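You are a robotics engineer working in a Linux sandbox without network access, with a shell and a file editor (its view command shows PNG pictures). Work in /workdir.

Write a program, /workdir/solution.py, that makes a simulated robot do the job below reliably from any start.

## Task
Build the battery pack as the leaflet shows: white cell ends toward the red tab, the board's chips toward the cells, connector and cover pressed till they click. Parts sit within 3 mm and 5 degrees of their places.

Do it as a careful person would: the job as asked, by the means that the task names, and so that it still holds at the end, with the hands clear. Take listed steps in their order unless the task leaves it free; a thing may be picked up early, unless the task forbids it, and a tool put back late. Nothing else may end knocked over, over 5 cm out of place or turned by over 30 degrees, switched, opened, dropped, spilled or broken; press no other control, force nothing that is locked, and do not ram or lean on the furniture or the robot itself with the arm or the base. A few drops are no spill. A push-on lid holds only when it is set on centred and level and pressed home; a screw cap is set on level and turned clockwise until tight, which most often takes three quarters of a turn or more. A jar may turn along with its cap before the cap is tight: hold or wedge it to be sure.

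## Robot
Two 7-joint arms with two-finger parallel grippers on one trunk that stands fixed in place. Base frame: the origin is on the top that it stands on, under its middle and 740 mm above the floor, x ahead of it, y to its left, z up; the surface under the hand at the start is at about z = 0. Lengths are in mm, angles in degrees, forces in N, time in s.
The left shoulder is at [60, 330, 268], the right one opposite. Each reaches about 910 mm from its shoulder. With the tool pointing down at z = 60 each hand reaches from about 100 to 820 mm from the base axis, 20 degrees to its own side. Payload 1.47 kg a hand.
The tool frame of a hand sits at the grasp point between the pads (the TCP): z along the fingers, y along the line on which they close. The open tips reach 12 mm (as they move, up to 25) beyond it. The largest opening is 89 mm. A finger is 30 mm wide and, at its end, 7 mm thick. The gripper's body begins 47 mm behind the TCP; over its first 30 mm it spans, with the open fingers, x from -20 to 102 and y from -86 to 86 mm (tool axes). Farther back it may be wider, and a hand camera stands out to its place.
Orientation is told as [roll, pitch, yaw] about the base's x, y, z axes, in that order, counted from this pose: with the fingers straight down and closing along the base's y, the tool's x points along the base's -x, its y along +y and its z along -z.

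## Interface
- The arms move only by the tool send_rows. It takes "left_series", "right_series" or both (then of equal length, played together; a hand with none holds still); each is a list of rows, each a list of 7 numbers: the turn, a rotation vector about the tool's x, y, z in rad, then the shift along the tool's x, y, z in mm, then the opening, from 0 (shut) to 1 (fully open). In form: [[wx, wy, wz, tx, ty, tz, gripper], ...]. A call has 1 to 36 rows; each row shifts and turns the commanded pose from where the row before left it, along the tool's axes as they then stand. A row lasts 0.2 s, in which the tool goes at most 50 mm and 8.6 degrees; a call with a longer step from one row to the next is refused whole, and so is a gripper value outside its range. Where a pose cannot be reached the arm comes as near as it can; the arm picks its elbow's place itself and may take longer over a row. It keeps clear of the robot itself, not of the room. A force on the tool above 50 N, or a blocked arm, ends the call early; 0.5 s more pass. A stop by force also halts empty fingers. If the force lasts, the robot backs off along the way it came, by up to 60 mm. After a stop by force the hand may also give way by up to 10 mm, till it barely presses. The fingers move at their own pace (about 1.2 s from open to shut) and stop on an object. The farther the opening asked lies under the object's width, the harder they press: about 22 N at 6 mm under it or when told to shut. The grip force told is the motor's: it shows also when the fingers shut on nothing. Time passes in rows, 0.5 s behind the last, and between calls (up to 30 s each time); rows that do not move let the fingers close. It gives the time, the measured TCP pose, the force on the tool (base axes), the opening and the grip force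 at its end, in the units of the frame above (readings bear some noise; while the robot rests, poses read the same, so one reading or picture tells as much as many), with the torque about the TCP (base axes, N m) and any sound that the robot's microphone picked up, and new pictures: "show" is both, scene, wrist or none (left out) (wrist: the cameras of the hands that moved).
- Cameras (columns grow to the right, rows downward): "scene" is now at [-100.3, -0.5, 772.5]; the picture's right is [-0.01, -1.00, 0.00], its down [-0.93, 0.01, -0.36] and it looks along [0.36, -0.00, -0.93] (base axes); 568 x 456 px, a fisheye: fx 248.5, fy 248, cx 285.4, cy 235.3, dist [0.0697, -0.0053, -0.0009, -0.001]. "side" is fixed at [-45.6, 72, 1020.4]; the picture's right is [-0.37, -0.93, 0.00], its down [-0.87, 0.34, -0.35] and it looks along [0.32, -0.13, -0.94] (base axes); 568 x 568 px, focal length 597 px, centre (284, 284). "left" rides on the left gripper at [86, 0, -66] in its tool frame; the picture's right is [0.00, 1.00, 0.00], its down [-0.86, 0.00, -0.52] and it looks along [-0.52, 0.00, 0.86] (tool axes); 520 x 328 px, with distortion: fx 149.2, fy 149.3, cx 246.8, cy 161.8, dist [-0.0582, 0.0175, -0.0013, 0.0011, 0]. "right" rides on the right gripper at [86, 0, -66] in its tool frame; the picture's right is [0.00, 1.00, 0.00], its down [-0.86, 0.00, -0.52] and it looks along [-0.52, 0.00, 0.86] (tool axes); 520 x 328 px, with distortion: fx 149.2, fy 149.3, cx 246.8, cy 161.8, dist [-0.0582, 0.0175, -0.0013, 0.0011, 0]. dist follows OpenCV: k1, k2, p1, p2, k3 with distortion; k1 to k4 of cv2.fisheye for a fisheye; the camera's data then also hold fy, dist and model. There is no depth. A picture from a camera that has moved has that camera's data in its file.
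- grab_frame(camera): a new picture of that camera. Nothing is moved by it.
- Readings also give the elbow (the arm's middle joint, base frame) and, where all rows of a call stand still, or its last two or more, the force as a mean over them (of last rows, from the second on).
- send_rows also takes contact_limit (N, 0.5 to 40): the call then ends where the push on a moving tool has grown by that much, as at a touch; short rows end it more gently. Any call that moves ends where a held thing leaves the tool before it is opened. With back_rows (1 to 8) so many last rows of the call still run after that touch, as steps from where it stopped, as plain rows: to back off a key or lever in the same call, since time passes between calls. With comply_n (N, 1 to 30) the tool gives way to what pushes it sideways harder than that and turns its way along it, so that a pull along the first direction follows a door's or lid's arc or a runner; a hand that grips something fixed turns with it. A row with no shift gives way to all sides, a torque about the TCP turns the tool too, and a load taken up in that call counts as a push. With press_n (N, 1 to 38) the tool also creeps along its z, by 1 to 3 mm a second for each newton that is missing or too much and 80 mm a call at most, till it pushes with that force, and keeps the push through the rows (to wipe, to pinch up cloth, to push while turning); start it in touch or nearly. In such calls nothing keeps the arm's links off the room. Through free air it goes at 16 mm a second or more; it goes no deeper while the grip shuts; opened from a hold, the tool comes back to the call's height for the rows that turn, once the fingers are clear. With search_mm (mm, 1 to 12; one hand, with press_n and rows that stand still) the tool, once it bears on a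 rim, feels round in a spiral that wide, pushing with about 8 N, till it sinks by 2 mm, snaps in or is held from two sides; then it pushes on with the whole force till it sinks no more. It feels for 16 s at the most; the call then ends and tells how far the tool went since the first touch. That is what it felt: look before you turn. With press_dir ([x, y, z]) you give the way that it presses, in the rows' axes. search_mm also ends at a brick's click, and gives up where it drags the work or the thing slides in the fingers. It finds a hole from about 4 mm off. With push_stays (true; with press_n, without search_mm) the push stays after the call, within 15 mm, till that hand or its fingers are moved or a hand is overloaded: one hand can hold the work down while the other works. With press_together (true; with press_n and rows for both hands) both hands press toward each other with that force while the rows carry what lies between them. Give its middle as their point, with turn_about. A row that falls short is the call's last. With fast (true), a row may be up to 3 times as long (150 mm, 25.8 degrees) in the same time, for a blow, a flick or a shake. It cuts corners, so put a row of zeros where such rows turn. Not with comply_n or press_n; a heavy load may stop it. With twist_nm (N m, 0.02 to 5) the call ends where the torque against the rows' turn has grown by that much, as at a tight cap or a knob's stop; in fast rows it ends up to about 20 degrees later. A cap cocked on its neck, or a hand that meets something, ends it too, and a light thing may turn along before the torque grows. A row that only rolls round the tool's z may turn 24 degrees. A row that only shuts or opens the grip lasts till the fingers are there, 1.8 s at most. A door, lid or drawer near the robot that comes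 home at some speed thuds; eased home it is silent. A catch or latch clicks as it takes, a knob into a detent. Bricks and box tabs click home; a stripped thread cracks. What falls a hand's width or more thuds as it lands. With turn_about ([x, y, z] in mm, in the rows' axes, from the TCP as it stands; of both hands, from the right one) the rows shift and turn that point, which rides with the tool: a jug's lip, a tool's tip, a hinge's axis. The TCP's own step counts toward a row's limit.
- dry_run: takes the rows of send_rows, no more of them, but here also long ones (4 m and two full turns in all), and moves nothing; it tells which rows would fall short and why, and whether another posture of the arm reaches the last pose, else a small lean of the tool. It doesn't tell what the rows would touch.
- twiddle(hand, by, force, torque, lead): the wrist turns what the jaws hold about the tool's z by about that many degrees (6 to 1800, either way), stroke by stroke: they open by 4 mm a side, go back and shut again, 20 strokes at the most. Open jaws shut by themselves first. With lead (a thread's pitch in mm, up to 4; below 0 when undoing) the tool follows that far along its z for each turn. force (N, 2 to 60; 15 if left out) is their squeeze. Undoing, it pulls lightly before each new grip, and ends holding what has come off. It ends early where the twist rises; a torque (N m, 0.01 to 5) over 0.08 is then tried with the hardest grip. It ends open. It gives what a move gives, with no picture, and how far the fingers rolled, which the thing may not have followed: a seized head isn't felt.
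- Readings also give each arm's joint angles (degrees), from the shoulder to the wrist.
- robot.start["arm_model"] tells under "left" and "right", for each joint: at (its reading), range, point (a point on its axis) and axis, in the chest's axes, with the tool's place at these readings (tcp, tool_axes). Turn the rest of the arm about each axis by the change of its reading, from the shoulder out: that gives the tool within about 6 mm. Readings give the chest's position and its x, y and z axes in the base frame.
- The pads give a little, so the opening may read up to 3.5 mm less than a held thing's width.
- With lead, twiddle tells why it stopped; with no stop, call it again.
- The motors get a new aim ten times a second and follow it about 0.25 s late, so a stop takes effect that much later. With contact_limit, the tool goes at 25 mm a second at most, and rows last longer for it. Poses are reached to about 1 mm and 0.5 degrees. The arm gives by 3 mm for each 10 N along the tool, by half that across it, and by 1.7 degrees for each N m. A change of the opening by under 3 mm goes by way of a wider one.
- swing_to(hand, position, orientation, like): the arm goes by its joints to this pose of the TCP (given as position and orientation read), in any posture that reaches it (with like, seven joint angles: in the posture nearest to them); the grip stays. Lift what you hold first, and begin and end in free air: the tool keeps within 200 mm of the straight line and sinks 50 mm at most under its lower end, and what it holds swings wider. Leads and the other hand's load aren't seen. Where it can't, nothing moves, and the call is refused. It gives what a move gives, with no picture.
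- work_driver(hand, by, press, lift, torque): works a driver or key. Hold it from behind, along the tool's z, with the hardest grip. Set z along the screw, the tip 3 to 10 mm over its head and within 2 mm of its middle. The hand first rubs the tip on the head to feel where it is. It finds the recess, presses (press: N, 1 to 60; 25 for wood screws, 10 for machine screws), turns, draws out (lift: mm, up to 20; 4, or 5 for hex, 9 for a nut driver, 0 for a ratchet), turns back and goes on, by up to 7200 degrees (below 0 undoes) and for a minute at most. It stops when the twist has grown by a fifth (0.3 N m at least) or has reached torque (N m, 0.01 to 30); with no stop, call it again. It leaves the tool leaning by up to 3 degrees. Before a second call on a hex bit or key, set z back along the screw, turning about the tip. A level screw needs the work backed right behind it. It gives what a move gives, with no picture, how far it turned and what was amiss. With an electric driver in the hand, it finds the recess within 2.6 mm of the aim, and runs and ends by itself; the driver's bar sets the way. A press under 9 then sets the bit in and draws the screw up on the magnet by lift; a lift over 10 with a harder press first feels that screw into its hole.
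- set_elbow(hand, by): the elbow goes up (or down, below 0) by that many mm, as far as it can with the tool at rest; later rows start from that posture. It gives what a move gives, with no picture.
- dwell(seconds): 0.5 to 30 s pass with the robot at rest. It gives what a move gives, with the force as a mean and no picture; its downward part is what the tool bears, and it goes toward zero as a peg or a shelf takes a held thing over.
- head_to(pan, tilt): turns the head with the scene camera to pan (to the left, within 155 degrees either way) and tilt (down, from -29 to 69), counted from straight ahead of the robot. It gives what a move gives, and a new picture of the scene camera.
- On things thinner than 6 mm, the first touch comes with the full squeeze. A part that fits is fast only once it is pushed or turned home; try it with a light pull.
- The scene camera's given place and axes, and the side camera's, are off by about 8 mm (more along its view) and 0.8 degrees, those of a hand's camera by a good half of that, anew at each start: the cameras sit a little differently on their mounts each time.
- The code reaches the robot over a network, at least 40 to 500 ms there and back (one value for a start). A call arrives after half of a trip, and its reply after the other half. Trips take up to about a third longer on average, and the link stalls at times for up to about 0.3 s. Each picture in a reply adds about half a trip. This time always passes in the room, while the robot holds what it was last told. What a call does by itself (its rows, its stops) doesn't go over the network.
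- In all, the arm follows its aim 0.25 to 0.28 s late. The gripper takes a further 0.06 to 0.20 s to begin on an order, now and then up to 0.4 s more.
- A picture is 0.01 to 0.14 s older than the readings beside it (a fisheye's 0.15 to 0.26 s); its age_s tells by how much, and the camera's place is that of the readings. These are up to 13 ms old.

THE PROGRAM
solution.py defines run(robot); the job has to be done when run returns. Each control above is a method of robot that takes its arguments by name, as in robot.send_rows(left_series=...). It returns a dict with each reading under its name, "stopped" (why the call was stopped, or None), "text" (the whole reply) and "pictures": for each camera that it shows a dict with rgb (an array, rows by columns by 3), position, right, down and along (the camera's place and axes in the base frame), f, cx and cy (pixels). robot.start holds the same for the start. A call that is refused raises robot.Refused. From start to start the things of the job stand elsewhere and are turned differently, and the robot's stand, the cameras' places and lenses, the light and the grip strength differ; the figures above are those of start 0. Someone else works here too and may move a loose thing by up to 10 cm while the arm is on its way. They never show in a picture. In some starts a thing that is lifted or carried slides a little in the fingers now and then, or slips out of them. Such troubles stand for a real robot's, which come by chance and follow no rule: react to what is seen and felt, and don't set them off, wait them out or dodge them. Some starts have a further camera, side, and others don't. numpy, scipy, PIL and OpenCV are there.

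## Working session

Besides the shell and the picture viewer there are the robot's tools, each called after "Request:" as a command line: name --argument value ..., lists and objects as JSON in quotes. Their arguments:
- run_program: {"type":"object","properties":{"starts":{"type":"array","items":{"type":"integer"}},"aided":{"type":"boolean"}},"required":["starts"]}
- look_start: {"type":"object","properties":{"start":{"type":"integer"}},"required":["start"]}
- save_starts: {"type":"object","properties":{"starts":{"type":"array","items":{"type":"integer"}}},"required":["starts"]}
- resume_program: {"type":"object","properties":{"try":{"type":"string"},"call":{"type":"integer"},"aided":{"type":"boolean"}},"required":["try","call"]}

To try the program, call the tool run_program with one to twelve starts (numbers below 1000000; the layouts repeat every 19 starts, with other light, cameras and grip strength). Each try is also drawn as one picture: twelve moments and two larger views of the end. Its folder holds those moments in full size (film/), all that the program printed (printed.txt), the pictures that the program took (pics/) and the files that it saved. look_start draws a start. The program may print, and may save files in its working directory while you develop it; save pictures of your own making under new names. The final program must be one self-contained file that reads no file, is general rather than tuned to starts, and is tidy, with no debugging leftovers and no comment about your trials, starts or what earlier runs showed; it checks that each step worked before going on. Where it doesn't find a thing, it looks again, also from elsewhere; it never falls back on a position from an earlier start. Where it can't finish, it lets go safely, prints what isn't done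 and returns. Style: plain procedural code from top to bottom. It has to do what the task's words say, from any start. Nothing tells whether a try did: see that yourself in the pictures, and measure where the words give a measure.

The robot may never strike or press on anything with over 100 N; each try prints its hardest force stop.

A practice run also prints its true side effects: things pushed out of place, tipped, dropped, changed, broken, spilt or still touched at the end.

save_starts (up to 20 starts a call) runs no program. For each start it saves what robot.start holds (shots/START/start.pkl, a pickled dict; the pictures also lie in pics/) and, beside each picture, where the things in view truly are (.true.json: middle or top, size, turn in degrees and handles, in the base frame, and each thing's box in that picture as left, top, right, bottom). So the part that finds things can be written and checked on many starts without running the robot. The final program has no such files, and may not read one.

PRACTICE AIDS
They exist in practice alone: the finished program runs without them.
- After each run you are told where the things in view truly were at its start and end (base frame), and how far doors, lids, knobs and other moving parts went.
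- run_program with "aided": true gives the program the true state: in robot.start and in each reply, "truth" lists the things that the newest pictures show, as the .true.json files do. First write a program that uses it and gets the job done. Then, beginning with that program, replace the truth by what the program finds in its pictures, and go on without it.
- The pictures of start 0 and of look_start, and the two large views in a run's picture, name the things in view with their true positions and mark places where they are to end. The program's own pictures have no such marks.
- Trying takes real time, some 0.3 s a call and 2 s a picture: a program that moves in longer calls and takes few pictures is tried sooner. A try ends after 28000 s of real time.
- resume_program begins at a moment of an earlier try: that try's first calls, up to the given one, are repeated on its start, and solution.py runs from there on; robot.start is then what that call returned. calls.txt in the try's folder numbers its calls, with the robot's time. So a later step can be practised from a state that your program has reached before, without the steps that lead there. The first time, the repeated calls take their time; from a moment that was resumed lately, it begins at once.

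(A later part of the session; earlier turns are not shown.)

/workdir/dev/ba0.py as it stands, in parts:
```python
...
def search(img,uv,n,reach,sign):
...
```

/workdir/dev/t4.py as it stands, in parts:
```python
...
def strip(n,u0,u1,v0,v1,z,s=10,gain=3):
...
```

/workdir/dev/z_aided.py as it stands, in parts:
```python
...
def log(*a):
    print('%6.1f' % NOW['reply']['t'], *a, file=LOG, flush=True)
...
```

Request:
run_program --starts '[19,20,24,26,29,30,31,32,33,34,36,37]' --aided true

```text
start 19: the program crashed; ended at 24 s after 19 calls; force stops 0; side effects: none; picture: runs/012_start19/film.png
truly, at the start (base frame, mm): battery shell middle [148.0, -143.0, 6.0], turned 6.0 degrees; battery cell middle [495.0, 131.0, 9.0], turned 122.0 degrees; battery cell middle [368.0, -108.0, 9.0], turned -176.0 degrees; battery cell middle [173.0, 16.0, 9.0], turned 141.0 degrees; battery cell middle [254.0, 53.0, 9.0], turned 57.0 degrees; battery cell middle [320.0, -15.0, 9.0], turned 100.0 degrees; battery cell middle [539.0, 158.0, 9.0], turned 167.0 degrees; contact plate middle [346.0, -333.0, 13.0], turned -97.0 degrees; contact plate middle [341.0, -373.0, 13.0], turned -97.0 degrees; contact plate middle [336.0, -413.0, 13.0], turned -97.0 degrees; contact plate middle [331.0, -452.0, 13.0], turned -97.0 degrees; protection board middle [403.0, -401.0, 13.0], turned -97.0 degrees; connector block middle [381.0, -246.0, 8.0], turned 38.0 degrees; battery cover middle [465.0, -108.0, 10.0], turned -90.0 degrees; leaflet middle [610.0, -89.0, 133.0], turned -91.0 degrees; slotted plate holder middle [364.0, -396.0, 5.0], turned -97.0 degrees
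truly, at the end (base frame, mm): battery shell middle [148.0, -143.0, 6.0], turned 6.0 degrees; battery cell middle [495.0, 131.0, 9.0], turned 122.0 degrees; battery cell middle [368.0, -108.0, 9.0], turned -176.0 degrees; battery cell middle [173.0, 16.0, 9.0], turned 141.0 degrees; battery cell middle [254.0, 53.0, 9.0], turned 57.0 degrees; battery cell middle [320.0, -15.0, 9.0], turned 100.0 degrees; battery cell middle [539.0, 158.0, 9.0], turned 167.0 degrees; contact plate middle [346.0, -333.0, 13.0], turned -97.0 degrees; contact plate middle [341.0, -373.0, 13.0], turned -97.0 degrees; contact plate middle [336.0, -413.0, 13.0], turned -97.0 degrees; contact plate middle [331.0, -452.0, 13.0], turned -97.0 degrees; protection board middle [403.0, -401.0, 13.0], turned -97.0 degrees; connector block middle [381.0, -246.0, 8.0], turned 38.0 degrees; battery cover middle [465.0, -108.0, 10.0], turned -90.0 degrees; leaflet middle [610.0, -89.0, 133.0], turned -91.0 degrees; ribbed cell holder middle [370.0, 152.0, 4.0], turned -90.0 degrees
Traceback (most recent call last):
  File "solution.py", line 686, in run
    calibrate(hand)
    ~~~~~~~~~^^^^^^
  File "solution.py", line 773, in calibrate
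    travel(hand,q)
    ~~~~~~^^^^^^^^
  File "solution.py", line 793, in travel
    try: _travel(hand,goal)
         ~~~~~~~^^^^^^^^^^^
  File "solution.py", line 399, in travel
    raise Setback(f'the {hand} arm finds no way')
<run_path>.Setback: the right arm finds no way

start 20: the program ran to its end; ended at 506 s after 341 calls; force stops 0; side effects: none; picture: runs/012_start20/film.png
truly, at the start (base frame, mm): battery shell middle [304.0, -126.0, 6.0], turned -99.0 degrees; battery cell middle [112.0, 15.0, 9.0], turned -136.0 degrees; battery cell middle [196.0, 256.0, 9.0], turned 138.0 degrees; battery cell middle [402.0, 320.0, 9.0], turned 152.0 degrees; battery cell middle [161.0, 142.0, 9.0], turned -149.0 degrees; battery cell middle [436.0, 32.0, 9.0], turned 170.0 degrees; battery cell middle [468.0, 118.0, 9.0], turned 101.0 degrees; contact plate middle [360.0, -307.0, 13.0], turned -95.0 degrees; contact plate middle [356.0, -347.0, 13.0], turned -95.0 degrees; contact plate middle [353.0, -387.0, 13.0], turned -95.0 degrees; contact plate middle [350.0, -427.0, 13.0], turned -95.0 degrees; protection board middle [419.0, -372.0, 13.0], turned -95.0 degrees; connector block middle [232.0, -399.0, 8.0], turned -148.0 degrees; battery cover middle [431.0, -138.0, 10.0], turned -93.0 degrees; leaflet middle [579.0, -108.0, 133.0], turned -90.0 degrees; ribbed cell holder middle [341.0, 159.0, 4.0], turned -92.0 degrees
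truly, at the end (base frame, mm): battery shell middle [305.0, -125.0, 6.0], turned -99.0 degrees; battery cell middle [305.0, -116.0, 12.0], turned -99.0 degrees; battery cell middle [196.0, 256.0, 9.0], turned 138.0 degrees; battery cell middle [295.0, -40.0, 12.0], turned -99.0 degrees; battery cell middle [316.0, -44.0, 12.0], turned -99.0 degrees; battery cell middle [283.0, -113.0, 12.0], turned -99.0 degrees; battery cell middle [293.0, -189.0, 12.0], turned -99.0 degrees; contact plate middle [300.0, -78.0, 12.0], turned -99.0 degrees; contact plate middle [276.0, -224.0, 12.0], turned -99.0 degrees; contact plate middle [288.0, -151.0, 12.0], turned 81.0 degrees; contact plate middle [310.0, -5.0, 12.0], turned 81.0 degrees; protection board middle [317.0, -118.0, 12.0], turned -99.0 degrees; connector block middle [218.0, -377.0, 8.0], turned -142.0 degrees; battery cover middle [296.0, -115.0, 16.0], turned 81.0 degrees

start 24: the program ran to its end; ended at 444 s after 304 calls; force stops 0; side effects: none; picture: runs/012_start24/film.png
truly, at the start (base frame, mm): battery shell middle [265.0, -27.0, 6.0], turned -93.0 degrees; battery cell middle [166.0, 116.0, 9.0], turned -50.0 degrees; battery cell middle [384.0, 279.0, 9.0], turned -34.0 degrees; battery cell middle [309.0, 347.0, 12.0], turned 51.0 degrees; battery cell middle [164.0, 0.0, 9.0], turned 61.0 degrees; battery cell middle [76.0, 182.0, 9.0], turned 75.0 degrees; battery cell middle [15.0, 159.0, 9.0], turned 81.0 degrees; contact plate middle [248.0, -239.0, 13.0], turned -88.0 degrees; contact plate middle [249.0, -279.0, 13.0], turned -88.0 degrees; contact plate middle [251.0, -319.0, 13.0], turned -88.0 degrees; contact plate middle [252.0, -359.0, 13.0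], turned -88.0 degrees; protection board middle [315.0, -297.0, 13.0], turned -88.0 degrees; connector block middle [18.0, -118.0, 8.0], turned -145.0 degrees; battery cover middle [356.0, -18.0, 10.0], turned -89.0 degrees; leaflet middle [516.0, -32.0, 133.0], turned -88.0 degrees; slotted plate holder middle [275.0, -298.0, 5.0], turned -88.0 degrees
truly, at the end (base frame, mm): battery shell middle [265.0, -27.0, 6.0], turned -93.0 degrees; battery cell middle [262.0, -18.0, 12.0], turned -93.0 degrees; battery cell middle [245.0, 56.0, 12.0], turned -93.0 degrees; battery cell middle [240.0, -18.0, 12.0], turned -93.0 degrees; battery cell middle [267.0, 55.0, 12.0], turned -93.0 degrees; battery cell middle [76.0, 182.0, 9.0], turned 75.0 degrees; battery cell middle [15.0, 159.0, 9.0], turned 81.0 degrees; contact plate middle [258.0, 93.0, 12.0], turned -94.0 degrees; contact plate middle [253.0, 19.0, 12.0], turned 86.0 degrees; contact plate middle [249.0, -55.0, 12.0], turned -93.0 degrees; contact plate middle [245.0, -129.0, 12.0], turned -93.0 degrees; protection board middle [276.0, -19.0, 12.0], turned -93.0 degrees; connector block middle [16.0, -118.0, 8.0], turned -152.0 degrees; battery cover middle [254.0, -18.0, 16.0], turned 87.0 degrees

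start 26: the program ran to its end; ended at 571 s after 341 calls; force stops 0; side effects: none; picture: runs/012_start26/film.png
truly, at the start (base frame, mm): battery shell middle [201.0, -67.0, 6.0], turned -90.0 degrees; battery cell middle [98.0, -7.0, 9.0], turned 11.0 degrees; battery cell middle [63.0, -165.0, 9.0], turned -35.0 degrees; battery cell middle [315.0, 364.0, 9.0], turned 153.0 degrees; battery cell middle [202.0, 81.0, 9.0], turned -157.0 degrees; battery cell middle [377.0, 201.0, 9.0], turned -28.0 degrees; battery cell middle [7.0, 99.0, 9.0], turned -129.0 degrees; contact plate middle [213.0, -291.0, 13.0], turned -76.0 degrees; contact plate middle [223.0, -330.0, 13.0], turned -76.0 degrees; contact plate middle [233.0, -369.0, 13.0], turned -76.0 degrees; contact plate middle [242.0, -407.0, 13.0], turned -76.0 degrees; protection board middle [291.0, -333.0, 13.0], turned -76.0 degrees; connector block middle [120.0, 78.0, 8.0], turned 156.0 degrees; battery cover middle [298.0, -99.0, 10.0], turned -94.0 degrees; leaflet middle [468.0, -111.0, 133.0], turned -92.0 degrees; ribbed cell holder middle [220.0, 202.0, 4.0], turned -90.0 degrees
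truly, at the end (base frame, mm): battery shell middle [202.0, -67.0, 6.0], turned -90.0 degrees; battery cell middle [178.0, -132.0, 12.0], turned -90.0 degrees; battery cell middle [178.0, -59.0, 12.0], turned -89.0 degrees; battery cell middle [178.0, 15.0, 12.0], turned -90.0 degrees; battery cell middle [200.0, -58.0, 12.0], turned -91.0 degrees; battery cell middle [199.0, 15.0, 12.0], turned -90.0 degrees; battery cell middle [200.0, -132.0, 12.0], turned -90.0 degrees; contact plate middle [189.0, 53.0, 12.0], turned 90.0 degrees; contact plate middle [189.0, -22.0, 12.0], turned -90.0 degrees; contact plate middle [188.0, -95.0, 12.0], turned 90.0 degrees; contact plate middle [369.0, 1.0, 6.0], turned -2.0 degrees; protection board middle [213.0, -58.0, 12.0], turned -90.0 degrees; connector block middle [230.0, -118.0, 11.0], turned 90.0 degrees; battery cover middle [191.0, -58.0, 16.0], turned -90.0 degrees

start 29: the program ran to its end; ended at 584 s after 321 calls; force stops 0; side effects: none; picture: runs/012_start29/film.png
truly, at the start (base frame, mm): battery shell middle [218.0, -85.0, 6.0], turned 74.0 degrees; battery cell middle [459.0, 326.0, 9.0], turned -37.0 degrees; battery cell middle [498.0, 237.0, 9.0], turned -19.0 degrees; battery cell middle [108.0, 206.0, 9.0], turned -71.0 degrees; battery cell middle [184.0, 119.0, 9.0], turned 57.0 degrees; battery cell middle [324.0, 212.0, 14.0], turned 102.0 degrees; battery cell middle [246.0, 321.0, 9.0], turned -6.0 degrees; contact plate middle [324.0, -293.0, 13.0], turned -73.0 degrees; contact plate middle [335.0, -331.0, 13.0], turned -73.0 degrees; contact plate middle [346.0, -370.0, 13.0], turned -73.0 degrees; contact plate middle [358.0, -408.0, 13.0], turned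 -73.0 degrees; protection board middle [403.0, -332.0, 13.0], turned -73.0 degrees; connector block middle [217.0, -282.0, 8.0], turned 54.0 degrees; battery cover middle [378.0, -85.0, 10.0], turned 95.0 degrees; slotted plate holder middle [365.0, -343.0, 5.0], turned -73.0 degrees; leaflet middle [579.0, -58.0, 133.0], turned -90.0 degrees
truly, at the end (base frame, mm): battery shell middle [218.0, -87.0, 6.0], turned 74.0 degrees; battery cell middle [198.0, -166.0, 12.0], turned 74.0 degrees; battery cell middle [218.0, -173.0, 12.0], turned 74.0 degrees; battery cell middle [260.0, -30.0, 12.0], turned 74.0 degrees; battery cell middle [238.0, -102.0, 12.0], turned 74.0 degrees; battery cell middle [218.0, -95.0, 12.0], turned 74.0 degrees; battery cell middle [239.0, -25.0, 12.0], turned 74.0 degrees; contact plate middle [198.0, -205.0, 12.0], turned 74.0 degrees; contact plate middle [259.0, 8.0, 12.0], turned 74.0 degrees; contact plate middle [238.0, -63.0, 12.0], turned 74.0 degrees; contact plate middle [218.0, -134.0, 12.0], turned 74.0 degrees; protection board middle [205.0, -92.0, 12.0], turned 74.0 degrees; connector block middle [205.0, -29.0, 12.0], turned -106.0 degrees; battery cover middle [226.0, -98.0, 16.0], turned 74.0 degrees

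start 30: the program ran to its end; ended at 463 s after 302 calls; force stops 0; side effects: none; picture: runs/012_start30/film.png
truly, at the start (base frame, mm): battery shell middle [173.0, 133.0, 6.0], turned -69.0 degrees; battery cell middle [552.0, 281.0, 9.0], turned 62.0 degrees; battery cell middle [383.0, -184.0, 9.0], turned -98.0 degrees; battery cell middle [360.0, 153.0, 13.0], turned -69.0 degrees; battery cell middle [246.0, -153.0, 9.0], turned -117.0 degrees; battery cell middle [366.0, 300.0, 9.0], turned 33.0 degrees; battery cell middle [294.0, -11.0, 9.0], turned -90.0 degrees; contact plate middle [366.0, -332.0, 13.0], turned -90.0 degrees; contact plate middle [366.0, -372.0, 13.0], turned -90.0 degrees; contact plate middle [367.0, -412.0, 13.0], turned -90.0 degrees; contact plate middle [367.0, -452.0, 13.0], turned -90.0 degrees; protection board middle [432.0, -392.0, 13.0], turned -90.0 degrees; connector block middle [139.0, -169.0, 8.0], turned 165.0 degrees; battery cover middle [472.0, -110.0, 10.0], turned -92.0 degrees; leaflet middle [624.0, -123.0, 133.0], turned -89.0 degrees; ribbed cell holder middle [370.0, 152.0, 4.0], turned -90.0 degrees
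truly, at the end (base frame, mm): battery shell middle [214.0, 96.0, 6.0], turned -69.0 degrees; battery cell middle [235.0, 35.0, 12.0], turned -69.0 degrees; battery cell middle [208.0, 103.0, 12.0], turned -69.0 degrees; battery cell middle [162.0, 165.0, 12.0], turned -70.0 degrees; battery cell middle [188.0, 96.0, 12.0], turned -69.0 degrees; battery cell middle [214.0, 27.0, 12.0], turned -69.0 degrees; battery cell middle [183.0, 172.0, 12.0], turned -69.0 degrees; contact plate middle [365.0, -331.0, 13.0], turned -90.0 degrees; contact plate middle [238.0, -4.0, 12.0], turned -69.0 degrees; contact plate middle [185.0, 134.0, 12.0], turned -70.0 degrees; contact plate middle [159.0, 203.0, 12.0], turned 111.0 degrees; protection board middle [220.0, 108.0, 12.0], turned -69.0 degrees; connector block middle [258.0, 58.0, 12.0], turned -69.0 degrees; battery cover middle [200.0, 100.0, 16.0], turned -69.0 degrees

start 31: the program ran to its end; ended at 545 s after 294 calls; force stops 0; side effects: none; picture: runs/012_start31/film.png
truly, at the start (base frame, mm): battery shell middle [158.0, 75.0, 6.0], turned 75.0 degrees; battery cell middle [215.0, 324.0, 9.0], turned -132.0 degrees; battery cell middle [306.0, 129.0, 9.0], turned -126.0 degrees; battery cell middle [295.0, -15.0, 9.0], turned 5.0 degrees; battery cell middle [329.0, 359.0, 13.0], turned 85.0 degrees; battery cell middle [430.0, 434.0, 9.0], turned -65.0 degrees; battery cell middle [181.0, 417.0, 9.0], turned -103.0 degrees; contact plate middle [247.0, -185.0, 13.0], turned -97.0 degrees; contact plate middle [242.0, -225.0, 13.0], turned -97.0 degrees; contact plate middle [237.0, -265.0, 13.0], turned -97.0 degrees; contact plate middle [232.0, -304.0, 13.0], turned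 -97.0 degrees; protection board middle [304.0, -253.0, 13.0], turned -97.0 degrees; connector block middle [232.0, -116.0, 8.0], turned 132.0 degrees; battery cover middle [415.0, 42.0, 10.0], turned -90.0 degrees; leaflet middle [566.0, 96.0, 133.0], turned -87.0 degrees; ribbed cell holder middle [356.0, 298.0, 4.0], turned -91.0 degrees
truly, at the end (base frame, mm): battery shell middle [157.0, 73.0, 6.0], turned 75.0 degrees; battery cell middle [198.0, 129.0, 12.0], turned 75.0 degrees; battery cell middle [157.0, 64.0, 12.0], turned 75.0 degrees; battery cell middle [138.0, -7.0, 12.0], turned 75.0 degrees; battery cell middle [179.0, 59.0, 12.0], turned 75.0 degrees; battery cell middle [160.0, -12.0, 12.0], turned 75.0 degrees; battery cell middle [181.0, 417.0, 9.0], turned -103.0 degrees; contact plate middle [195.0, 169.0, 12.0], turned 75.0 degrees; contact plate middle [139.0, -45.0, 12.0], turned 75.0 degrees; contact plate middle [158.0, 26.0, 12.0], turned -105.0 degrees; contact plate middle [233.0, -305.0, 13.0], turned -97.0 degrees; protection board middle [144.0, 67.0, 12.0], turned 75.0 degrees; connector block middle [143.0, 130.0, 12.0], turned -105.0 degrees; battery cover middle [165.0, 62.0, 16.0], turned -105.0 degrees

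start 32: the program ran to its end; ended at 442 s after 289 calls; force stops 0; side effects: none; picture: runs/012_start32/film.png
truly, at the start (base frame, mm): battery shell middle [208.0, 96.0, 6.0], turned -136.0 degrees; battery cell middle [353.0, 356.0, 13.0], turned 121.0 degrees; battery cell middle [519.0, 379.0, 9.0], turned -35.0 degrees; battery cell middle [437.0, 326.0, 9.0], turned 28.0 degrees; battery cell middle [269.0, 221.0, 9.0], turned -145.0 degrees; battery cell middle [165.0, 389.0, 9.0], turned -11.0 degrees; battery cell middle [48.0, 229.0, 9.0], turned 62.0 degrees; contact plate middle [323.0, -104.0, 13.0], turned -101.0 degrees; contact plate middle [316.0, -143.0, 13.0], turned -101.0 degrees; contact plate middle [308.0, -182.0, 13.0], turned -101.0 degrees; contact plate middle [301.0, -222.0, 13.0], turned -101.0 degrees; protection board middle [376.0, -175.0, 13.0], turned -101.0 degrees; connector block middle [226.0, -169.0, 8.0], turned 131.0 degrees; battery cover middle [384.0, 92.0, 10.0], turned -95.0 degrees; leaflet middle [569.0, 67.0, 133.0], turned -88.0 degrees; ribbed cell holder middle [320.0, 352.0, 4.0], turned -90.0 degrees
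truly, at the end (base frame, mm): battery shell middle [208.0, 95.0, 6.0], turned -136.0 degrees; battery cell middle [159.0, 52.0, 12.0], turned -136.0 degrees; battery cell middle [266.0, 154.0, 12.0], turned -136.0 degrees; battery cell middle [197.0, 118.0, 12.0], turned -136.0 degrees; battery cell middle [250.0, 170.0, 12.0], turned -136.0 degrees; battery cell middle [48.0, 229.0, 9.0], turned 62.0 degrees; contact plate middle [231.0, 137.0, 12.0], turned 44.0 degrees; contact plate middle [178.0, 85.0, 12.0], turned 44.0 degrees; contact plate middle [125.0, 34.0, 12.0], turned 44.0 degrees; contact plate middle [284.0, 188.0, 12.0], turned 44.0 degrees; protection board middle [221.0, 94.0, 12.0], turned -136.0 degrees; connector block middle [190.0, 39.0, 12.0], turned 44.0 degrees; battery cover middle [206.0, 109.0, 16.0], turned -136.0 degrees

start 33: the program ran to its end; ended at 388 s after 276 calls; force stops 0; side effects: none; picture: runs/012_start33/film.png
truly, at the start (base frame, mm): battery shell middle [351.0, -16.0, 6.0], turned -90.0 degrees; battery cell middle [463.0, 418.0, 9.0], turned -74.0 degrees; battery cell middle [390.0, 387.0, 9.0], turned -140.0 degrees; battery cell middle [137.0, 146.0, 9.0], turned -159.0 degrees; battery cell middle [232.0, 116.0, 9.0], turned 17.0 degrees; battery cell middle [490.0, 184.0, 9.0], turned 59.0 degrees; battery cell middle [345.0, 286.0, 13.0], turned 95.0 degrees; contact plate middle [286.0, -197.0, 13.0], turned -122.0 degrees; contact plate middle [265.0, -231.0, 13.0], turned -122.0 degrees; contact plate middle [244.0, -265.0, 13.0], turned -122.0 degrees; contact plate middle [223.0, -299.0, 13.0], turned -122.0 degrees; protection board middle [310.0, -282.0,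 13.0], turned -122.0 degrees; connector block middle [272.0, 69.0, 8.0], turned -6.0 degrees; battery cover middle [445.0, 2.0, 10.0], turned -96.0 degrees; ribbed cell holder middle [374.0, 241.0, 4.0], turned -85.0 degrees; leaflet middle [604.0, 7.0, 133.0], turned -92.0 degrees
truly, at the end (base frame, mm): battery shell middle [350.0, -15.0, 6.0], turned -90.0 degrees; battery cell middle [348.0, 67.0, 12.0], turned -90.0 degrees; battery cell middle [326.0, 67.0, 12.0], turned -90.0 degrees; battery cell middle [325.0, -7.0, 12.0], turned -90.0 degrees; battery cell middle [348.0, -7.0, 12.0], turned -90.0 degrees; battery cell middle [347.0, -81.0, 12.0], turned -90.0 degrees; battery cell middle [345.0, 286.0, 13.0], turned 95.0 degrees; contact plate middle [336.0, 30.0, 12.0], turned -90.0 degrees; contact plate middle [336.0, -44.0, 12.0], turned 90.0 degrees; contact plate middle [337.0, 104.0, 12.0], turned -90.0 degrees; contact plate middle [337.0, -118.0, 12.0], turned -90.0 degrees; protection board middle [360.0, -7.0, 12.0], turned -90.0 degrees; connector block middle [378.0, -67.0, 12.0], turned 90.0 degrees; battery cover middle [339.0, -7.0, 16.0], turned -90.0 degrees

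start 34: the program ran to its end; ended at 457 s after 289 calls; force stops 0; side effects: none; picture: runs/012_start34/film.png
truly, at the start (base frame, mm): battery shell middle [302.0, -42.0, 6.0], turned -84.0 degrees; battery cell middle [179.0, 148.0, 9.0], turned 79.0 degrees; battery cell middle [481.0, -18.0, 9.0], turned 61.0 degrees; battery cell middle [398.0, 4.0, 9.0], turned -125.0 degrees; battery cell middle [158.0, 373.0, 9.0], turned 50.0 degrees; battery cell middle [470.0, 274.0, 9.0], turned 111.0 degrees; battery cell middle [94.0, 222.0, 9.0], turned -127.0 degrees; contact plate middle [335.0, -241.0, 13.0], turned -111.0 degrees; contact plate middle [320.0, -279.0, 13.0], turned -111.0 degrees; contact plate middle [306.0, -316.0, 13.0], turned -111.0 degrees; contact plate middle [291.0, -353.0, 13.0], turned -111.0 degrees; protection board middle [374.0, -321.0, 13.0], turned -111.0 degrees; connector block middle [166.0, -205.0, 8.0], turned 73.0 degrees; battery cover middle [201.0, -23.0, 10.0], turned 93.0 degrees; slotted plate holder middle [336.0, -306.0, 5.0], turned -111.0 degrees; leaflet middle [629.0, -8.0, 133.0], turned -90.0 degrees
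truly, at the end (base frame, mm): battery shell middle [318.0, 25.0, 6.0], turned -85.0 degrees; battery cell middle [308.0, 107.0, 12.0], turned -85.0 degrees; battery cell middle [322.0, -40.0, 12.0], turned -85.0 degrees; battery cell middle [287.0, 105.0, 12.0], turned -85.0 degrees; battery cell middle [158.0, 373.0, 9.0], turned 50.0 degrees; battery cell middle [294.0, 32.0, 12.0], turned -85.0 degrees; battery cell middle [300.0, -42.0, 12.0], turned -85.0 degrees; contact plate middle [295.0, 143.0, 12.0], turned -85.0 degrees; contact plate middle [301.0, 69.0, 12.0], turned 95.0 degrees; contact plate middle [307.0, -5.0, 12.0], turned -85.0 degrees; contact plate middle [313.0, -78.0, 12.0], turned 95.0 degrees; protection board middle [328.0, 35.0, 12.0], turned -85.0 degrees; connector block middle [350.0, -24.0, 12.0], turned -85.0 degrees; battery cover middle [306.0, 32.0, 16.0], turned 95.0 degrees

start 36: the program ran to its end; ended at 555 s after 301 calls; force stops 0; side effects: none; picture: runs/012_start36/film.png
truly, at the start (base frame, mm): battery shell middle [323.0, 15.0, 6.0], turned -91.0 degrees; battery cell middle [72.0, 131.0, 9.0], turned -35.0 degrees; battery cell middle [110.0, 419.0, 9.0], turned 177.0 degrees; battery cell middle [537.0, 372.0, 9.0], turned -1.0 degrees; battery cell middle [116.0, 68.0, 9.0], turned 11.0 degrees; battery cell middle [222.0, 74.0, 9.0], turned -86.0 degrees; battery cell middle [455.0, 349.0, 9.0], turned 58.0 degrees; contact plate middle [235.0, -164.0, 13.0], turned -119.0 degrees; contact plate middle [215.0, -199.0, 13.0], turned -119.0 degrees; contact plate middle [196.0, -234.0, 13.0], turned -119.0 degrees; contact plate middle [177.0, -269.0, 13.0], turned -119.0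 degrees; protection board middle [263.0, -248.0, 13.0], turned -119.0 degrees; connector block middle [149.0, -50.0, 8.0], turned -156.0 degrees; battery cover middle [410.0, 36.0, 10.0], turned -89.0 degrees; leaflet middle [565.0, 51.0, 133.0], turned -90.0 degrees; ribbed cell holder middle [320.0, 302.0, 4.0], turned -90.0 degrees
truly, at the end (base frame, mm): battery shell middle [323.0, 17.0, 6.0], turned -91.0 degrees; battery cell middle [72.0, 131.0, 9.0], turned -35.0 degrees; battery cell middle [110.0, 419.0, 9.0], turned 177.0 degrees; battery cell middle [301.0, 99.0, 12.0], turned -91.0 degrees; battery cell middle [147.0, 35.0, 9.0], turned -11.0 degrees; battery cell middle [321.0, 26.0, 12.0], turned -91.0 degrees; battery cell middle [298.0, 25.0, 12.0], turned -91.0 degrees; contact plate middle [361.0, 63.0, 2.0], turned 1.0 degrees; contact plate middle [309.0, -11.0, 12.0], turned 89.0 degrees; contact plate middle [310.0, 63.0, 12.0], turned -91.0 degrees; contact plate middle [307.0, -85.0, 12.0], turned 89.0 degrees; protection board middle [334.0, 26.0, 12.0], turned -91.0 degrees; connector block middle [350.0, -35.0, 12.0], turned 89.0 degrees; battery cover middle [312.0, 26.0, 16.0], turned -91.0 degrees

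start 37: the program ran to its end; ended at 398 s after 287 calls; force stops 0; side effects: none; picture: runs/012_start37/film.png
truly, at the start (base frame, mm): battery shell middle [301.0, -157.0, 6.0], turned -86.0 degrees; battery cell middle [79.0, 101.0, 9.0], turned -128.0 degrees; battery cell middle [308.0, 312.0, 9.0], turned 156.0 degrees; battery cell middle [436.0, 148.0, 9.0], turned 101.0 degrees; battery cell middle [212.0, 166.0, 9.0], turned -108.0 degrees; battery cell middle [78.0, -60.0, 9.0], turned -55.0 degrees; battery cell middle [183.0, -175.0, 9.0], turned -54.0 degrees; contact plate middle [307.0, -341.0, 13.0], turned -83.0 degrees; contact plate middle [312.0, -380.0, 13.0], turned -83.0 degrees; contact plate middle [317.0, -420.0, 13.0], turned -83.0 degrees; contact plate middle [322.0, -460.0, 13.0], turned -83.0 degrees; protection board middle [379.0, -392.0, 13.0], turned -83.0 degrees; connector block middle [213.0, -310.0, 8.0], turned 59.0 degrees; battery cover middle [408.0, -85.0, 10.0], turned -91.0 degrees; leaflet middle [558.0, -149.0, 133.0], turned -89.0 degrees; slotted plate holder middle [339.0, -397.0, 5.0], turned -83.0 degrees
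truly, at the end (base frame, mm): battery shell middle [302.0, -158.0, 6.0], turned -86.0 degrees; battery cell middle [282.0, -225.0, 12.0], turned -86.0 degrees; battery cell middle [305.0, -223.0, 12.0], turned -86.0 degrees; battery cell middle [273.0, -78.0, 12.0], turned -86.0 degrees; battery cell middle [300.0, -150.0, 12.0], turned -87.0 degrees; battery cell middle [78.0, -60.0, 9.0], turned -55.0 degrees; battery cell middle [277.0, -151.0, 12.0], turned -87.0 degrees; contact plate middle [296.0, -261.0, 12.0], turned -86.0 degrees; contact plate middle [291.0, -187.0, 12.0], turned -86.0 degrees; contact plate middle [286.0, -114.0, 12.0], turned -86.0 degrees; contact plate middle [281.0, -40.0, 12.0], turned 94.0 degrees; protection board middle [312.0, -149.0, 12.0], turned -86.0 degrees; connector block middle [334.0, -208.0, 12.0], turned 94.0 degrees; battery cover middle [291.0, -150.0, 16.0], turned -86.0 degrees
```

```bash
cd /workdir/runs; for s in 19 20 24 26 29 30 31 32 33 34 36 37; do echo "== $s"; grep -E "REFUSED|swing off|STOP|move err|SETBACK|FAIL|no travel|NOT SEEN" 012_start$s/log.txt | sed 's/  */ /g; s/\.[0-9]//g' | cut -c1-210 | awk '{k=$2 $3 $4 $5 $6 $7 $8 $9; if(c[k]++<1) print}' | head -7; done
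```

```text
== 19
 18 swing off 3808164699230787 [ 37 -6 -0. 126 -0. 60 127] [ 34 -6 2 125 0 60 127] None
 19 REFUSED swing_to it found no way there; nothing moved [-12 -79 65. 155 49 105. 136] [ 34 -6 2 126 0 60 127]
 21 swing off 3050138208631537 [ 37 -15. 0. 125. 0. 70. 127] [ 34 -15 3 125 0 69 127. ] None
 22 swing off 3669749453945528 [ 37 -15. 0. 125. 0. 70. 127. ] [ 34 -15. 3 125 0 70. 126] None
 23 swing off 3686188758360203 [ 38. -15. 0. 125. 0. 70. 126] [ 34 -15 3 125 0 70. 125] None
 23 no travel right [ 34 -15 3 125 0 70. 125] [-12 -79 65. 155 49 105. 136] [ 93 217 212 142. 41 113]
== 20
 69 swing off 3999999999999327 [ 64 23 0. 112. -0. 44 55] [ 61 23 3 111 -1 44 57. ] None
 74 swing off 3266542271002464 [ 60 4 1 137. -9 19 16] [ 57 4 4 137 -10 19. 17] None
 80 swing off 307020705967665 [ 68 10 -6 138 -8 12 -73] [ 65 10. -3 138 -11 12. -70] None
 109 swing off 3000000000002945 [ 52 3 -0. 140 0. 35 -118] [ 49 3 3 140 -0 35 -118. ] None
 305 swing off 749999999999989 [ 38 4 0 94 -0 80 -45] [ 31 5. 8. 94 -1. 80 -44] None
 312 move err 16 d 22 [77. 37 -0 94 0 47 28] [77. 38 -0 94 0 47 28]
 312 SETBACK the fingers did not get down to the cell
== 24
 23 swing off 400000000000037 [ 60 2 -0. 142. -0. 35 -116] [ 56 2 4 141 -0 35 -115] None
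 31 swing off 1199999999999709 [ 60 0 0. 143 -0. 35 -26] [ 49. 1. 11 143 -0 35 -25] None
 65 swing off 1399999999999682 [ 58 -2 0. 148. 0. 34 145] [ 45. -2 13 148 0 34 144] None
 68 swing off 354316385108205 [ 48 -6 11 158 -17 8 119] [ 44 -6 15 158 -17 8 118] None
 100 swing off 3999999999999915 [ 71 34 0. 94 -0. 51. -106] [ 69. 34 3 94 -2 50 -104] None
 153 swing off 3999999999999946 [ 73 50 0. 66 -0. 62 -104] [ 71 51. 3 66. -2 63 -103. ] None
 164 swing off 580701326308414 [ 63 6 -0. 136 0. 36 -119] [ 58 6 5. 136 -0 37 -118] None
== 26
 20 swing off 317263892417155 [ 58 -11 16 153 -18 49. -136] [ 55 -11 20. 153 -18. 48 -137] None
 42 swing off 369712529353705 [ 75 -16 -0 150 -20 57 133] [ 72 -16 2 151. -19 57 132] None
 65 swing off 1900000000001037 [ 70 -1 -0. 146 -0. 34 160] [ 51 -1 19 146 0 34 159] None
 71 swing off 499999999999819 [ 73 9 0. 132 -0. 37 73] [ 68 9 4 132 -1 37 74] None
 86 swing off 428016215530843 [ 69 -2 -0. 148 -0. 34 -110] [ 73 -3. -4 148 -0 34 -109] None
 120 move err 3 d 16 [ 63 -9 1 162 0 27 -114] [ 63 -6 1 162 0. 23 -114]
 122 move err 4 d 0 [ 63 -6 1 162 0. 23 -114] [ 63 -6 1 162 0 24 -114]
== 29
 44 swing off 3725404160811223 [ 69 -18 -3 151 -19 60 139] [ 66 -18 -0 151 -18 59 138] None
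 89 swing off 607950826222961 [ 71 -3 -2 146 -9 17 16. ] [ 65 -3 3 146 -7 17 14] None
 99 swing off 412628197462497 [ 65 6 0. 137 -0. 36 -130] [ 60 6 4 137 -0 36 -130] None
 104 swing off 209432012425586 [ 39 1 25 135 -0 43 -130] [ 59 1 5 135 0 43 -130] None
 138 move err 3 d 16 [ 75 29. 0 109. -0 41 59] [ 75 30 0 109 -0 40 59]
 140 move err 4 d 0 [ 75 30 0 109 -0 40 59] [ 75 30 0 109 -0 40 59]
 226 swing off 150000000000049 [ 59 0 -0. 144 0. 35 -104] [ 43 0 15 144. -0 35 -103] None
== 30
 32 move err 2 d 0 [ 68 10 3 131 -1. 37 -38] [ 68 10 3 131 -1 37 -38]
 50 swing off 3000000000000454 [ 74 15 -0. 124 0. 40 -126] [ 71 15 3 124 -1 40 -125] None
 54 swing off 463104917967092 [ 90 6 -27 128 29 50 -112] [ 86 5 -22 128 29 50 -111] None
 63 swing off 499999999999883 [ 68 5 0. 138 -0. 36 47] [ 64 5 4 138 -0 36 48] None
 68 swing off 319484118422088 [ 97 8 -17 125 -21 53 117] [ 93 8. -13 125 -21 53 117] None
 111 swing off 3769630900221273 [107 -52 -52 174 -73 54 1] [103 -49 -49. 174 -71. 50 0] None
 173 move err 2 d 25 [ 73 15. 1 124 -0 40 54] [ 73 18 2. 125 -1 36 54]
== 31
 1 swing off 3977323881818165 [ 48 1 -47 106 -3 62 -143] [ 51 1 -50 106 -3 62 -143] None
 48 swing off 564103904323156 [ 74 8 0. 134 -0. 37 -0] [ 69 8 5 134 -1 37 0] None
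 51 swing off 1119397398000865 [ 91 -3 -19 150 36 23 9] [ 79 -3 -7 150 37 23 8] None
 62 swing off 435540390265605 [101 8. -21 123 -10 64 146] [ 97 7 -16 123 -11 64 147. ] None
 85 swing off 3999999999999407 [ 64 -25 0. 169. 0. 36 139] [ 61 -25 3 169. 2 36 137] None
 88 swing off 43082723024385 [ 85 -6 -19 146 0 59. 96] [ 81 -6 -14 146 0 58 96] None
 97 swing off 387151936398361 [102 -55 -43 173 -58. 45 48] [ 99 -53 -40 174 -54 42 46] None
== 32
 19 swing off 3240465727408775 [ 73 7 -0. 134 0. 37 -150] [ 69 8 3 134 -1 37 -149] None
 22 swing off 491365877410736 [ 84 23 -11 107 -0 67 -105] [ 80 23 -7 107 -2 67 -104] None
 29 swing off 3290764840012542 [ 63 -2 7 144. 18 19 -34] [ 66 -2. 4 144 19 19 -34] None
 70 move err 2 d 23 [ 65 -17 -0 168. -0 29 18] [ 65 -23 -0 167 -0 36. 18]
 124 swing off 3999999999999124 [ 40 -7 0. 153 0. 34 51] [ 37 -7 3 153 0 34. 51] None
 169 move err 3 d 16 [ 73 11 1. 136 -0 31 120] [ 73. 13 1 137. -0 29 120]
 170 move err 3 d 0 [ 73. 13 1 137. -0 29 120] [ 73. 13 1 136 -0 30. 120]
== 33
 20 swing off 436811470218552 [ 52 11 -0. 130 0. 38 -127] [ 48 11 4. 130 -1 38 -126] None
 20 move err 2 d 23 [ 48 11 4. 130 -1 38 -126] [ 48 13 4 131 -2 34 -126]
 21 move err 2 d 0 [ 48 13 4 131 -2 34 -126] [ 48 13 4 131 -2 34 -126]
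 39 swing off 536948977074559 [101 4 -44 131 -21 51 116] [ 96. 4 -38 131 -21 52 116] None
 41 swing off 3287489238151807 [ 46 2 -0. 141 0. 35 136] [ 49 2 -3 141 0 35 135] None
 59 swing off 600353842921375 [ 47 4 0. 139 -0. 36 137] [ 41 4 6 139 -0 36 138] None
 77 swing off 405503889207366 [-37 -2 88 151 -0 8 -83. ] [-38 -1 89 151 -4 8 -79] None
== 34
 22 swing off 3248672870700176 [ 56. 2 -0. 141 0. 35 -130. ] [ 52 2 3 141 -0 35 -129] None
 30 swing off 1203708942654416 [ 55 1 -0. 143 0. 35 -40] [ 67 1 -12 143 0 35 -41] None
 34 swing off 490449542521176 [ 25. -1 35 144 -27 44. 31. ] [ 29 -1 31 144 -27 43 30] None
 64 swing off 999999999999874 [ 47 -4 0. 150. 0. 34 142] [ 39. -4 9 149 1 34 141] None
 67 swing off 543236722334204 [ 45 -8 3 161. -17 8 116] [ 40 -9. 9 161 -13 8 112] None
 70 swing off 8000000000001 [ 53 5 -0. 138 0. 36 58] [ 45. 5 8 138 -1 36 59] None
 78 swing off 455435537059235 [ 52 4. 0. 140. -0. 36. -32] [ 57 4 -4 140. 0 36. -32] None
== 36
 32 swing off 563105618454287 [ 99. 2 -52 134. 30. 47 -108] [ 93 2 -47 134. 29 47 -108] None
 43 swing off 607715347043141 [ 51 2 -0. 142 0. 35 52] [ 44 2 6 142 -0 35 52] None
 49 swing off 467490431433907 [ 81 6. -18 127 -20 55 121] [ 77 6 -14 127 -21 55 122. ] None
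 75 swing off 799999999999963 [ 47 -2 0. 147 0. 34 136] [ 40 -2 7 147 0 34 136] None
 79 swing off 677808733465208 [ 48 -7 1. 159 -8 7 102] [ 43 -7 7 159 -5 7 99] None
 82 swing off 800000000000071 [ 54. 6 -0. 136 0. 36 53. ] [ 46 6 8. 136 -1 36 54] None
 92 swing off 3173731557219696 [ 53 5 -0. 138 0. 36 -37] [ 49 5 3 138 -0 36 -37] None
== 37
 69 swing off 497029633274667 [ 68 9 -2 129 -19 24 41] [ 63 9 1 128 -20 24 41] None
 99 swing off 300000000000067 [ 53. -4 -0. 149 -0. 34 -131. ] [ 49 -4 3 149 0 34 -131] None
 212 SETBACK a cell slipped out of the hand
 216 swing off 45 [ 35 -2 0 105 -0 76 91] [ 40 -2 -4. 105 -0 76 91] None
 363 move err 3 d 16 [ 61 37 1 94 -1 48 -22] [ 61 39 1 94 -1 47 -22]
 364 move err 3 d 1 [ 61 39 1 94 -1 47 -22] [ 61 39 1 94 -1 47. -22]
 365 move err 5 d 2 [ 61 39 1 94 -1 47. -22] [ 61 39 1 94 -1 46 -22]
```

```bash
cd /workdir/runs; cat > ../dev/lg.py <<'E'
import sys,re,glob
pat=sys.argv[2]; n=int(sys.argv[3]) if len(sys.argv)>3 else 6; w=int(sys.argv[4]) if len(sys.argv)>4 else 170
for f in sorted(glob.glob(f'/workdir/runs/{sys.argv[1]}*/log.txt'),key=lambda f:int(re.search(r'start(\d+)',f)[1])):
    s=re.search(r'start(\d+)',f)[1]; seen=set(); k=0
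    for l in open(f):
        if not re.search(pat,l): continue
        l=re.sub(r'\[[^\]]*\]',lambda m:re.sub(r'-?\d+\.\d*',lambda v:'%.0f'%float(v[0]),m[0]) if m[0].count('.')>4 else m[0],l)
        l=re.sub(r'(\.\d)\d+',r'\1',re.sub(r' +',' ',l)).strip().replace('[ ','[').replace(' ]',']'); key=l.split(' ',1)[1][:48]
        if key in seen: continue
        seen.add(key); k+=1
        if k<=n: print(f'{s}(L{int(s)%19})',l[:w])
E
python3 ../dev/lg.py 012 "REFUSED|STOP|SETBACK|FAIL|NOT SEEN|move err ([5-9]|[1-9][0-9])\." 6
```

```text
19(L0) 19.3 REFUSED swing_to it found no way there; nothing moved [-13 -79 65 155 49 105 136] [35 -6 3 126 0 60 128]
20(L1) 312.4 move err 16.3 d 22 [77 38 -0 95 0 48 29] [77 38 -0 95 0 47 29]
20(L1) 312.4 SETBACK the fingers did not get down to the cell
20(L1) 347.7 move err 17.3 d 22 [78 38 -1 95 0 48 29] [78 38 -1 95 0 47 29]
20(L1) 387.1 move err 16.4 d 22 [77 38 -0 95 0 48 28] [77 38 -0 95 0 47 29]
20(L1) 395.6 move err 18.4 d 22 [77 37 -0 95 -0 48 29] [77 38 -0 95 -0 47 29]
20(L1) 404.3 move err 17.5 d 22 [77 38 0 94 -0 48 29] [77 38 0 94 -0 48 29]
24(L5) 340.4 REFUSED swing_to it found no way there; nothing moved [78 20 11 118 -6 42 -73] [36 -2 8 106 -2 77 -6]
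24(L5) 343.6 SETBACK the right arm finds no way
24(L5) 406.5 SETBACK the connector is not where it was
26(L7) 209.4 REFUSED swing_to it found no way there; nothing moved [2 -22 27 118 -63 -10 -107] [-51 -54 55 111 -126 -64 -76]
26(L7) 209.4 SETBACK the right arm finds no way
26(L7) 223.8 NOT SEEN plate
26(L7) 223.8 SETBACK gone
26(L7) 223.8 FAIL no plate
26(L7) 335.6 NOT SEEN cell
29(L10) 437.8 move err 21.8 d 34 [60 48 15 79 24 84 -136] [60 49 15 79 24 83 -136]
29(L10) 438.9 move err 43.7 d 44 [60 49 15 79 24 83 -136] [60 49 15 79 24 83 -136]
29(L10) 438.9 SETBACK the fingers did not get down to the cell
29(L10) 448.9 REFUSED swing_to it found no way there; nothing moved [86 28 -6 104 16 55 141] [51 -0 3 86 7 80 65]
30(L11) 194.8 STOP stopped in row 1 (right hand): the held thing left the tool; the commanded pose is now the measured one
30(L11) 194.8 SETBACK a plate slipped out of the hand
31(L12) 197.4 SETBACK a plate slipped out of the hand
31(L12) 378.5 NOT SEEN cell
31(L12) 378.5 SETBACK gone
31(L12) 427.1 SETBACK a cell slipped out of the hand
31(L12) 456.6 REFUSED swing_to it found no way there; nothing moved [73 15 -0 126 0 40 -92] [56 11 23 83 -4 93 -1]
31(L12) 505.1 move err 6.2 d 2 [77 18 3 129 -2 33 7] [77 18 3 129 -2 33 7]
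32(L13) 300.9 STOP stopped in row 2 (left hand): the held thing left the tool; the commanded pose is now the measured one
32(L13) 300.9 SETBACK a cell slipped out of the hand
32(L13) 407.2 move err 5.2 d 2 [65 -4 1 160 -0 25 -70] [65 -4 1 160 -0 25 -70]
32(L13) 408.7 move err 6.6 d 2 [65 -4 1 160 -0 25 -70] [65 -4 1 159 -0 25 -70]
32(L13) 411.8 move err 7.8 d 12 [65 -4 1 159 -0 25 -70] [65 -5 1 160 -0 25 -70]
33(L14) 331.4 FAIL no cell
33(L14) 356.4 move err 5.2 d 2 [38 10 2 141 -1 29 -50] [38 10 2 141 -0 29 -50]
33(L14) 357.8 move err 6.7 d 2 [38 10 2 141 -0 29 -50] [38 11 2 141 -0 29 -50]
33(L14) 361.0 move err 6.3 d 12 [37 10 2 141 -0 29 -50] [38 9 2 141 -2 30 -49]
34(L15) 301.3 SETBACK a cell slipped out of the hand
34(L15) 421.9 move err 5.1 d 2 [47 17 4 131 -2 32 -33] [47 17 4 131 -2 32 -33]
34(L15) 423.4 move err 6.5 d 2 [47 17 4 131 -2 32 -33] [47 17 4 131 -2 32 -33]
34(L15) 427.1 move err 7.9 d 12 [47 17 4 131 -2 33 -33] [47 16 4 131 -2 32 -33]
36(L17) 132.3 SETBACK a plate slipped out of the hand
36(L17) 218.3 move err 11.9 d 22 [69 39 13 92 -11 51 56] [69 40 13 92 -11 50 57]
36(L17) 218.3 SETBACK the fingers did not get down to the plate
36(L17) 225.7 move err 14.8 d 22 [68 39 13 91 -10 51 56] [68 40 13 91 -11 50 56]
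36(L17) 321.3 SETBACK a cell slipped out of the hand
36(L17) 438.5 STOP stopped in row 2 (left hand): the held thing left the tool; the commanded pose is now the measured one
37(L18) 212.4 SETBACK a cell slipped out of the hand
37(L18) 365.8 move err 5.1 d 2 [61 39 2 94 -1 47 -22] [61 39 2 94 -1 47 -22]
37(L18) 367.2 move err 6.6 d 2 [61 39 2 94 -1 47 -22] [61 39 2 94 -1 47 -22]
37(L18) 369.7 move err 7.9 d 12 [61 39 2 94 -1 47 -22] [61 38 2 95 -2 47 -22]
```

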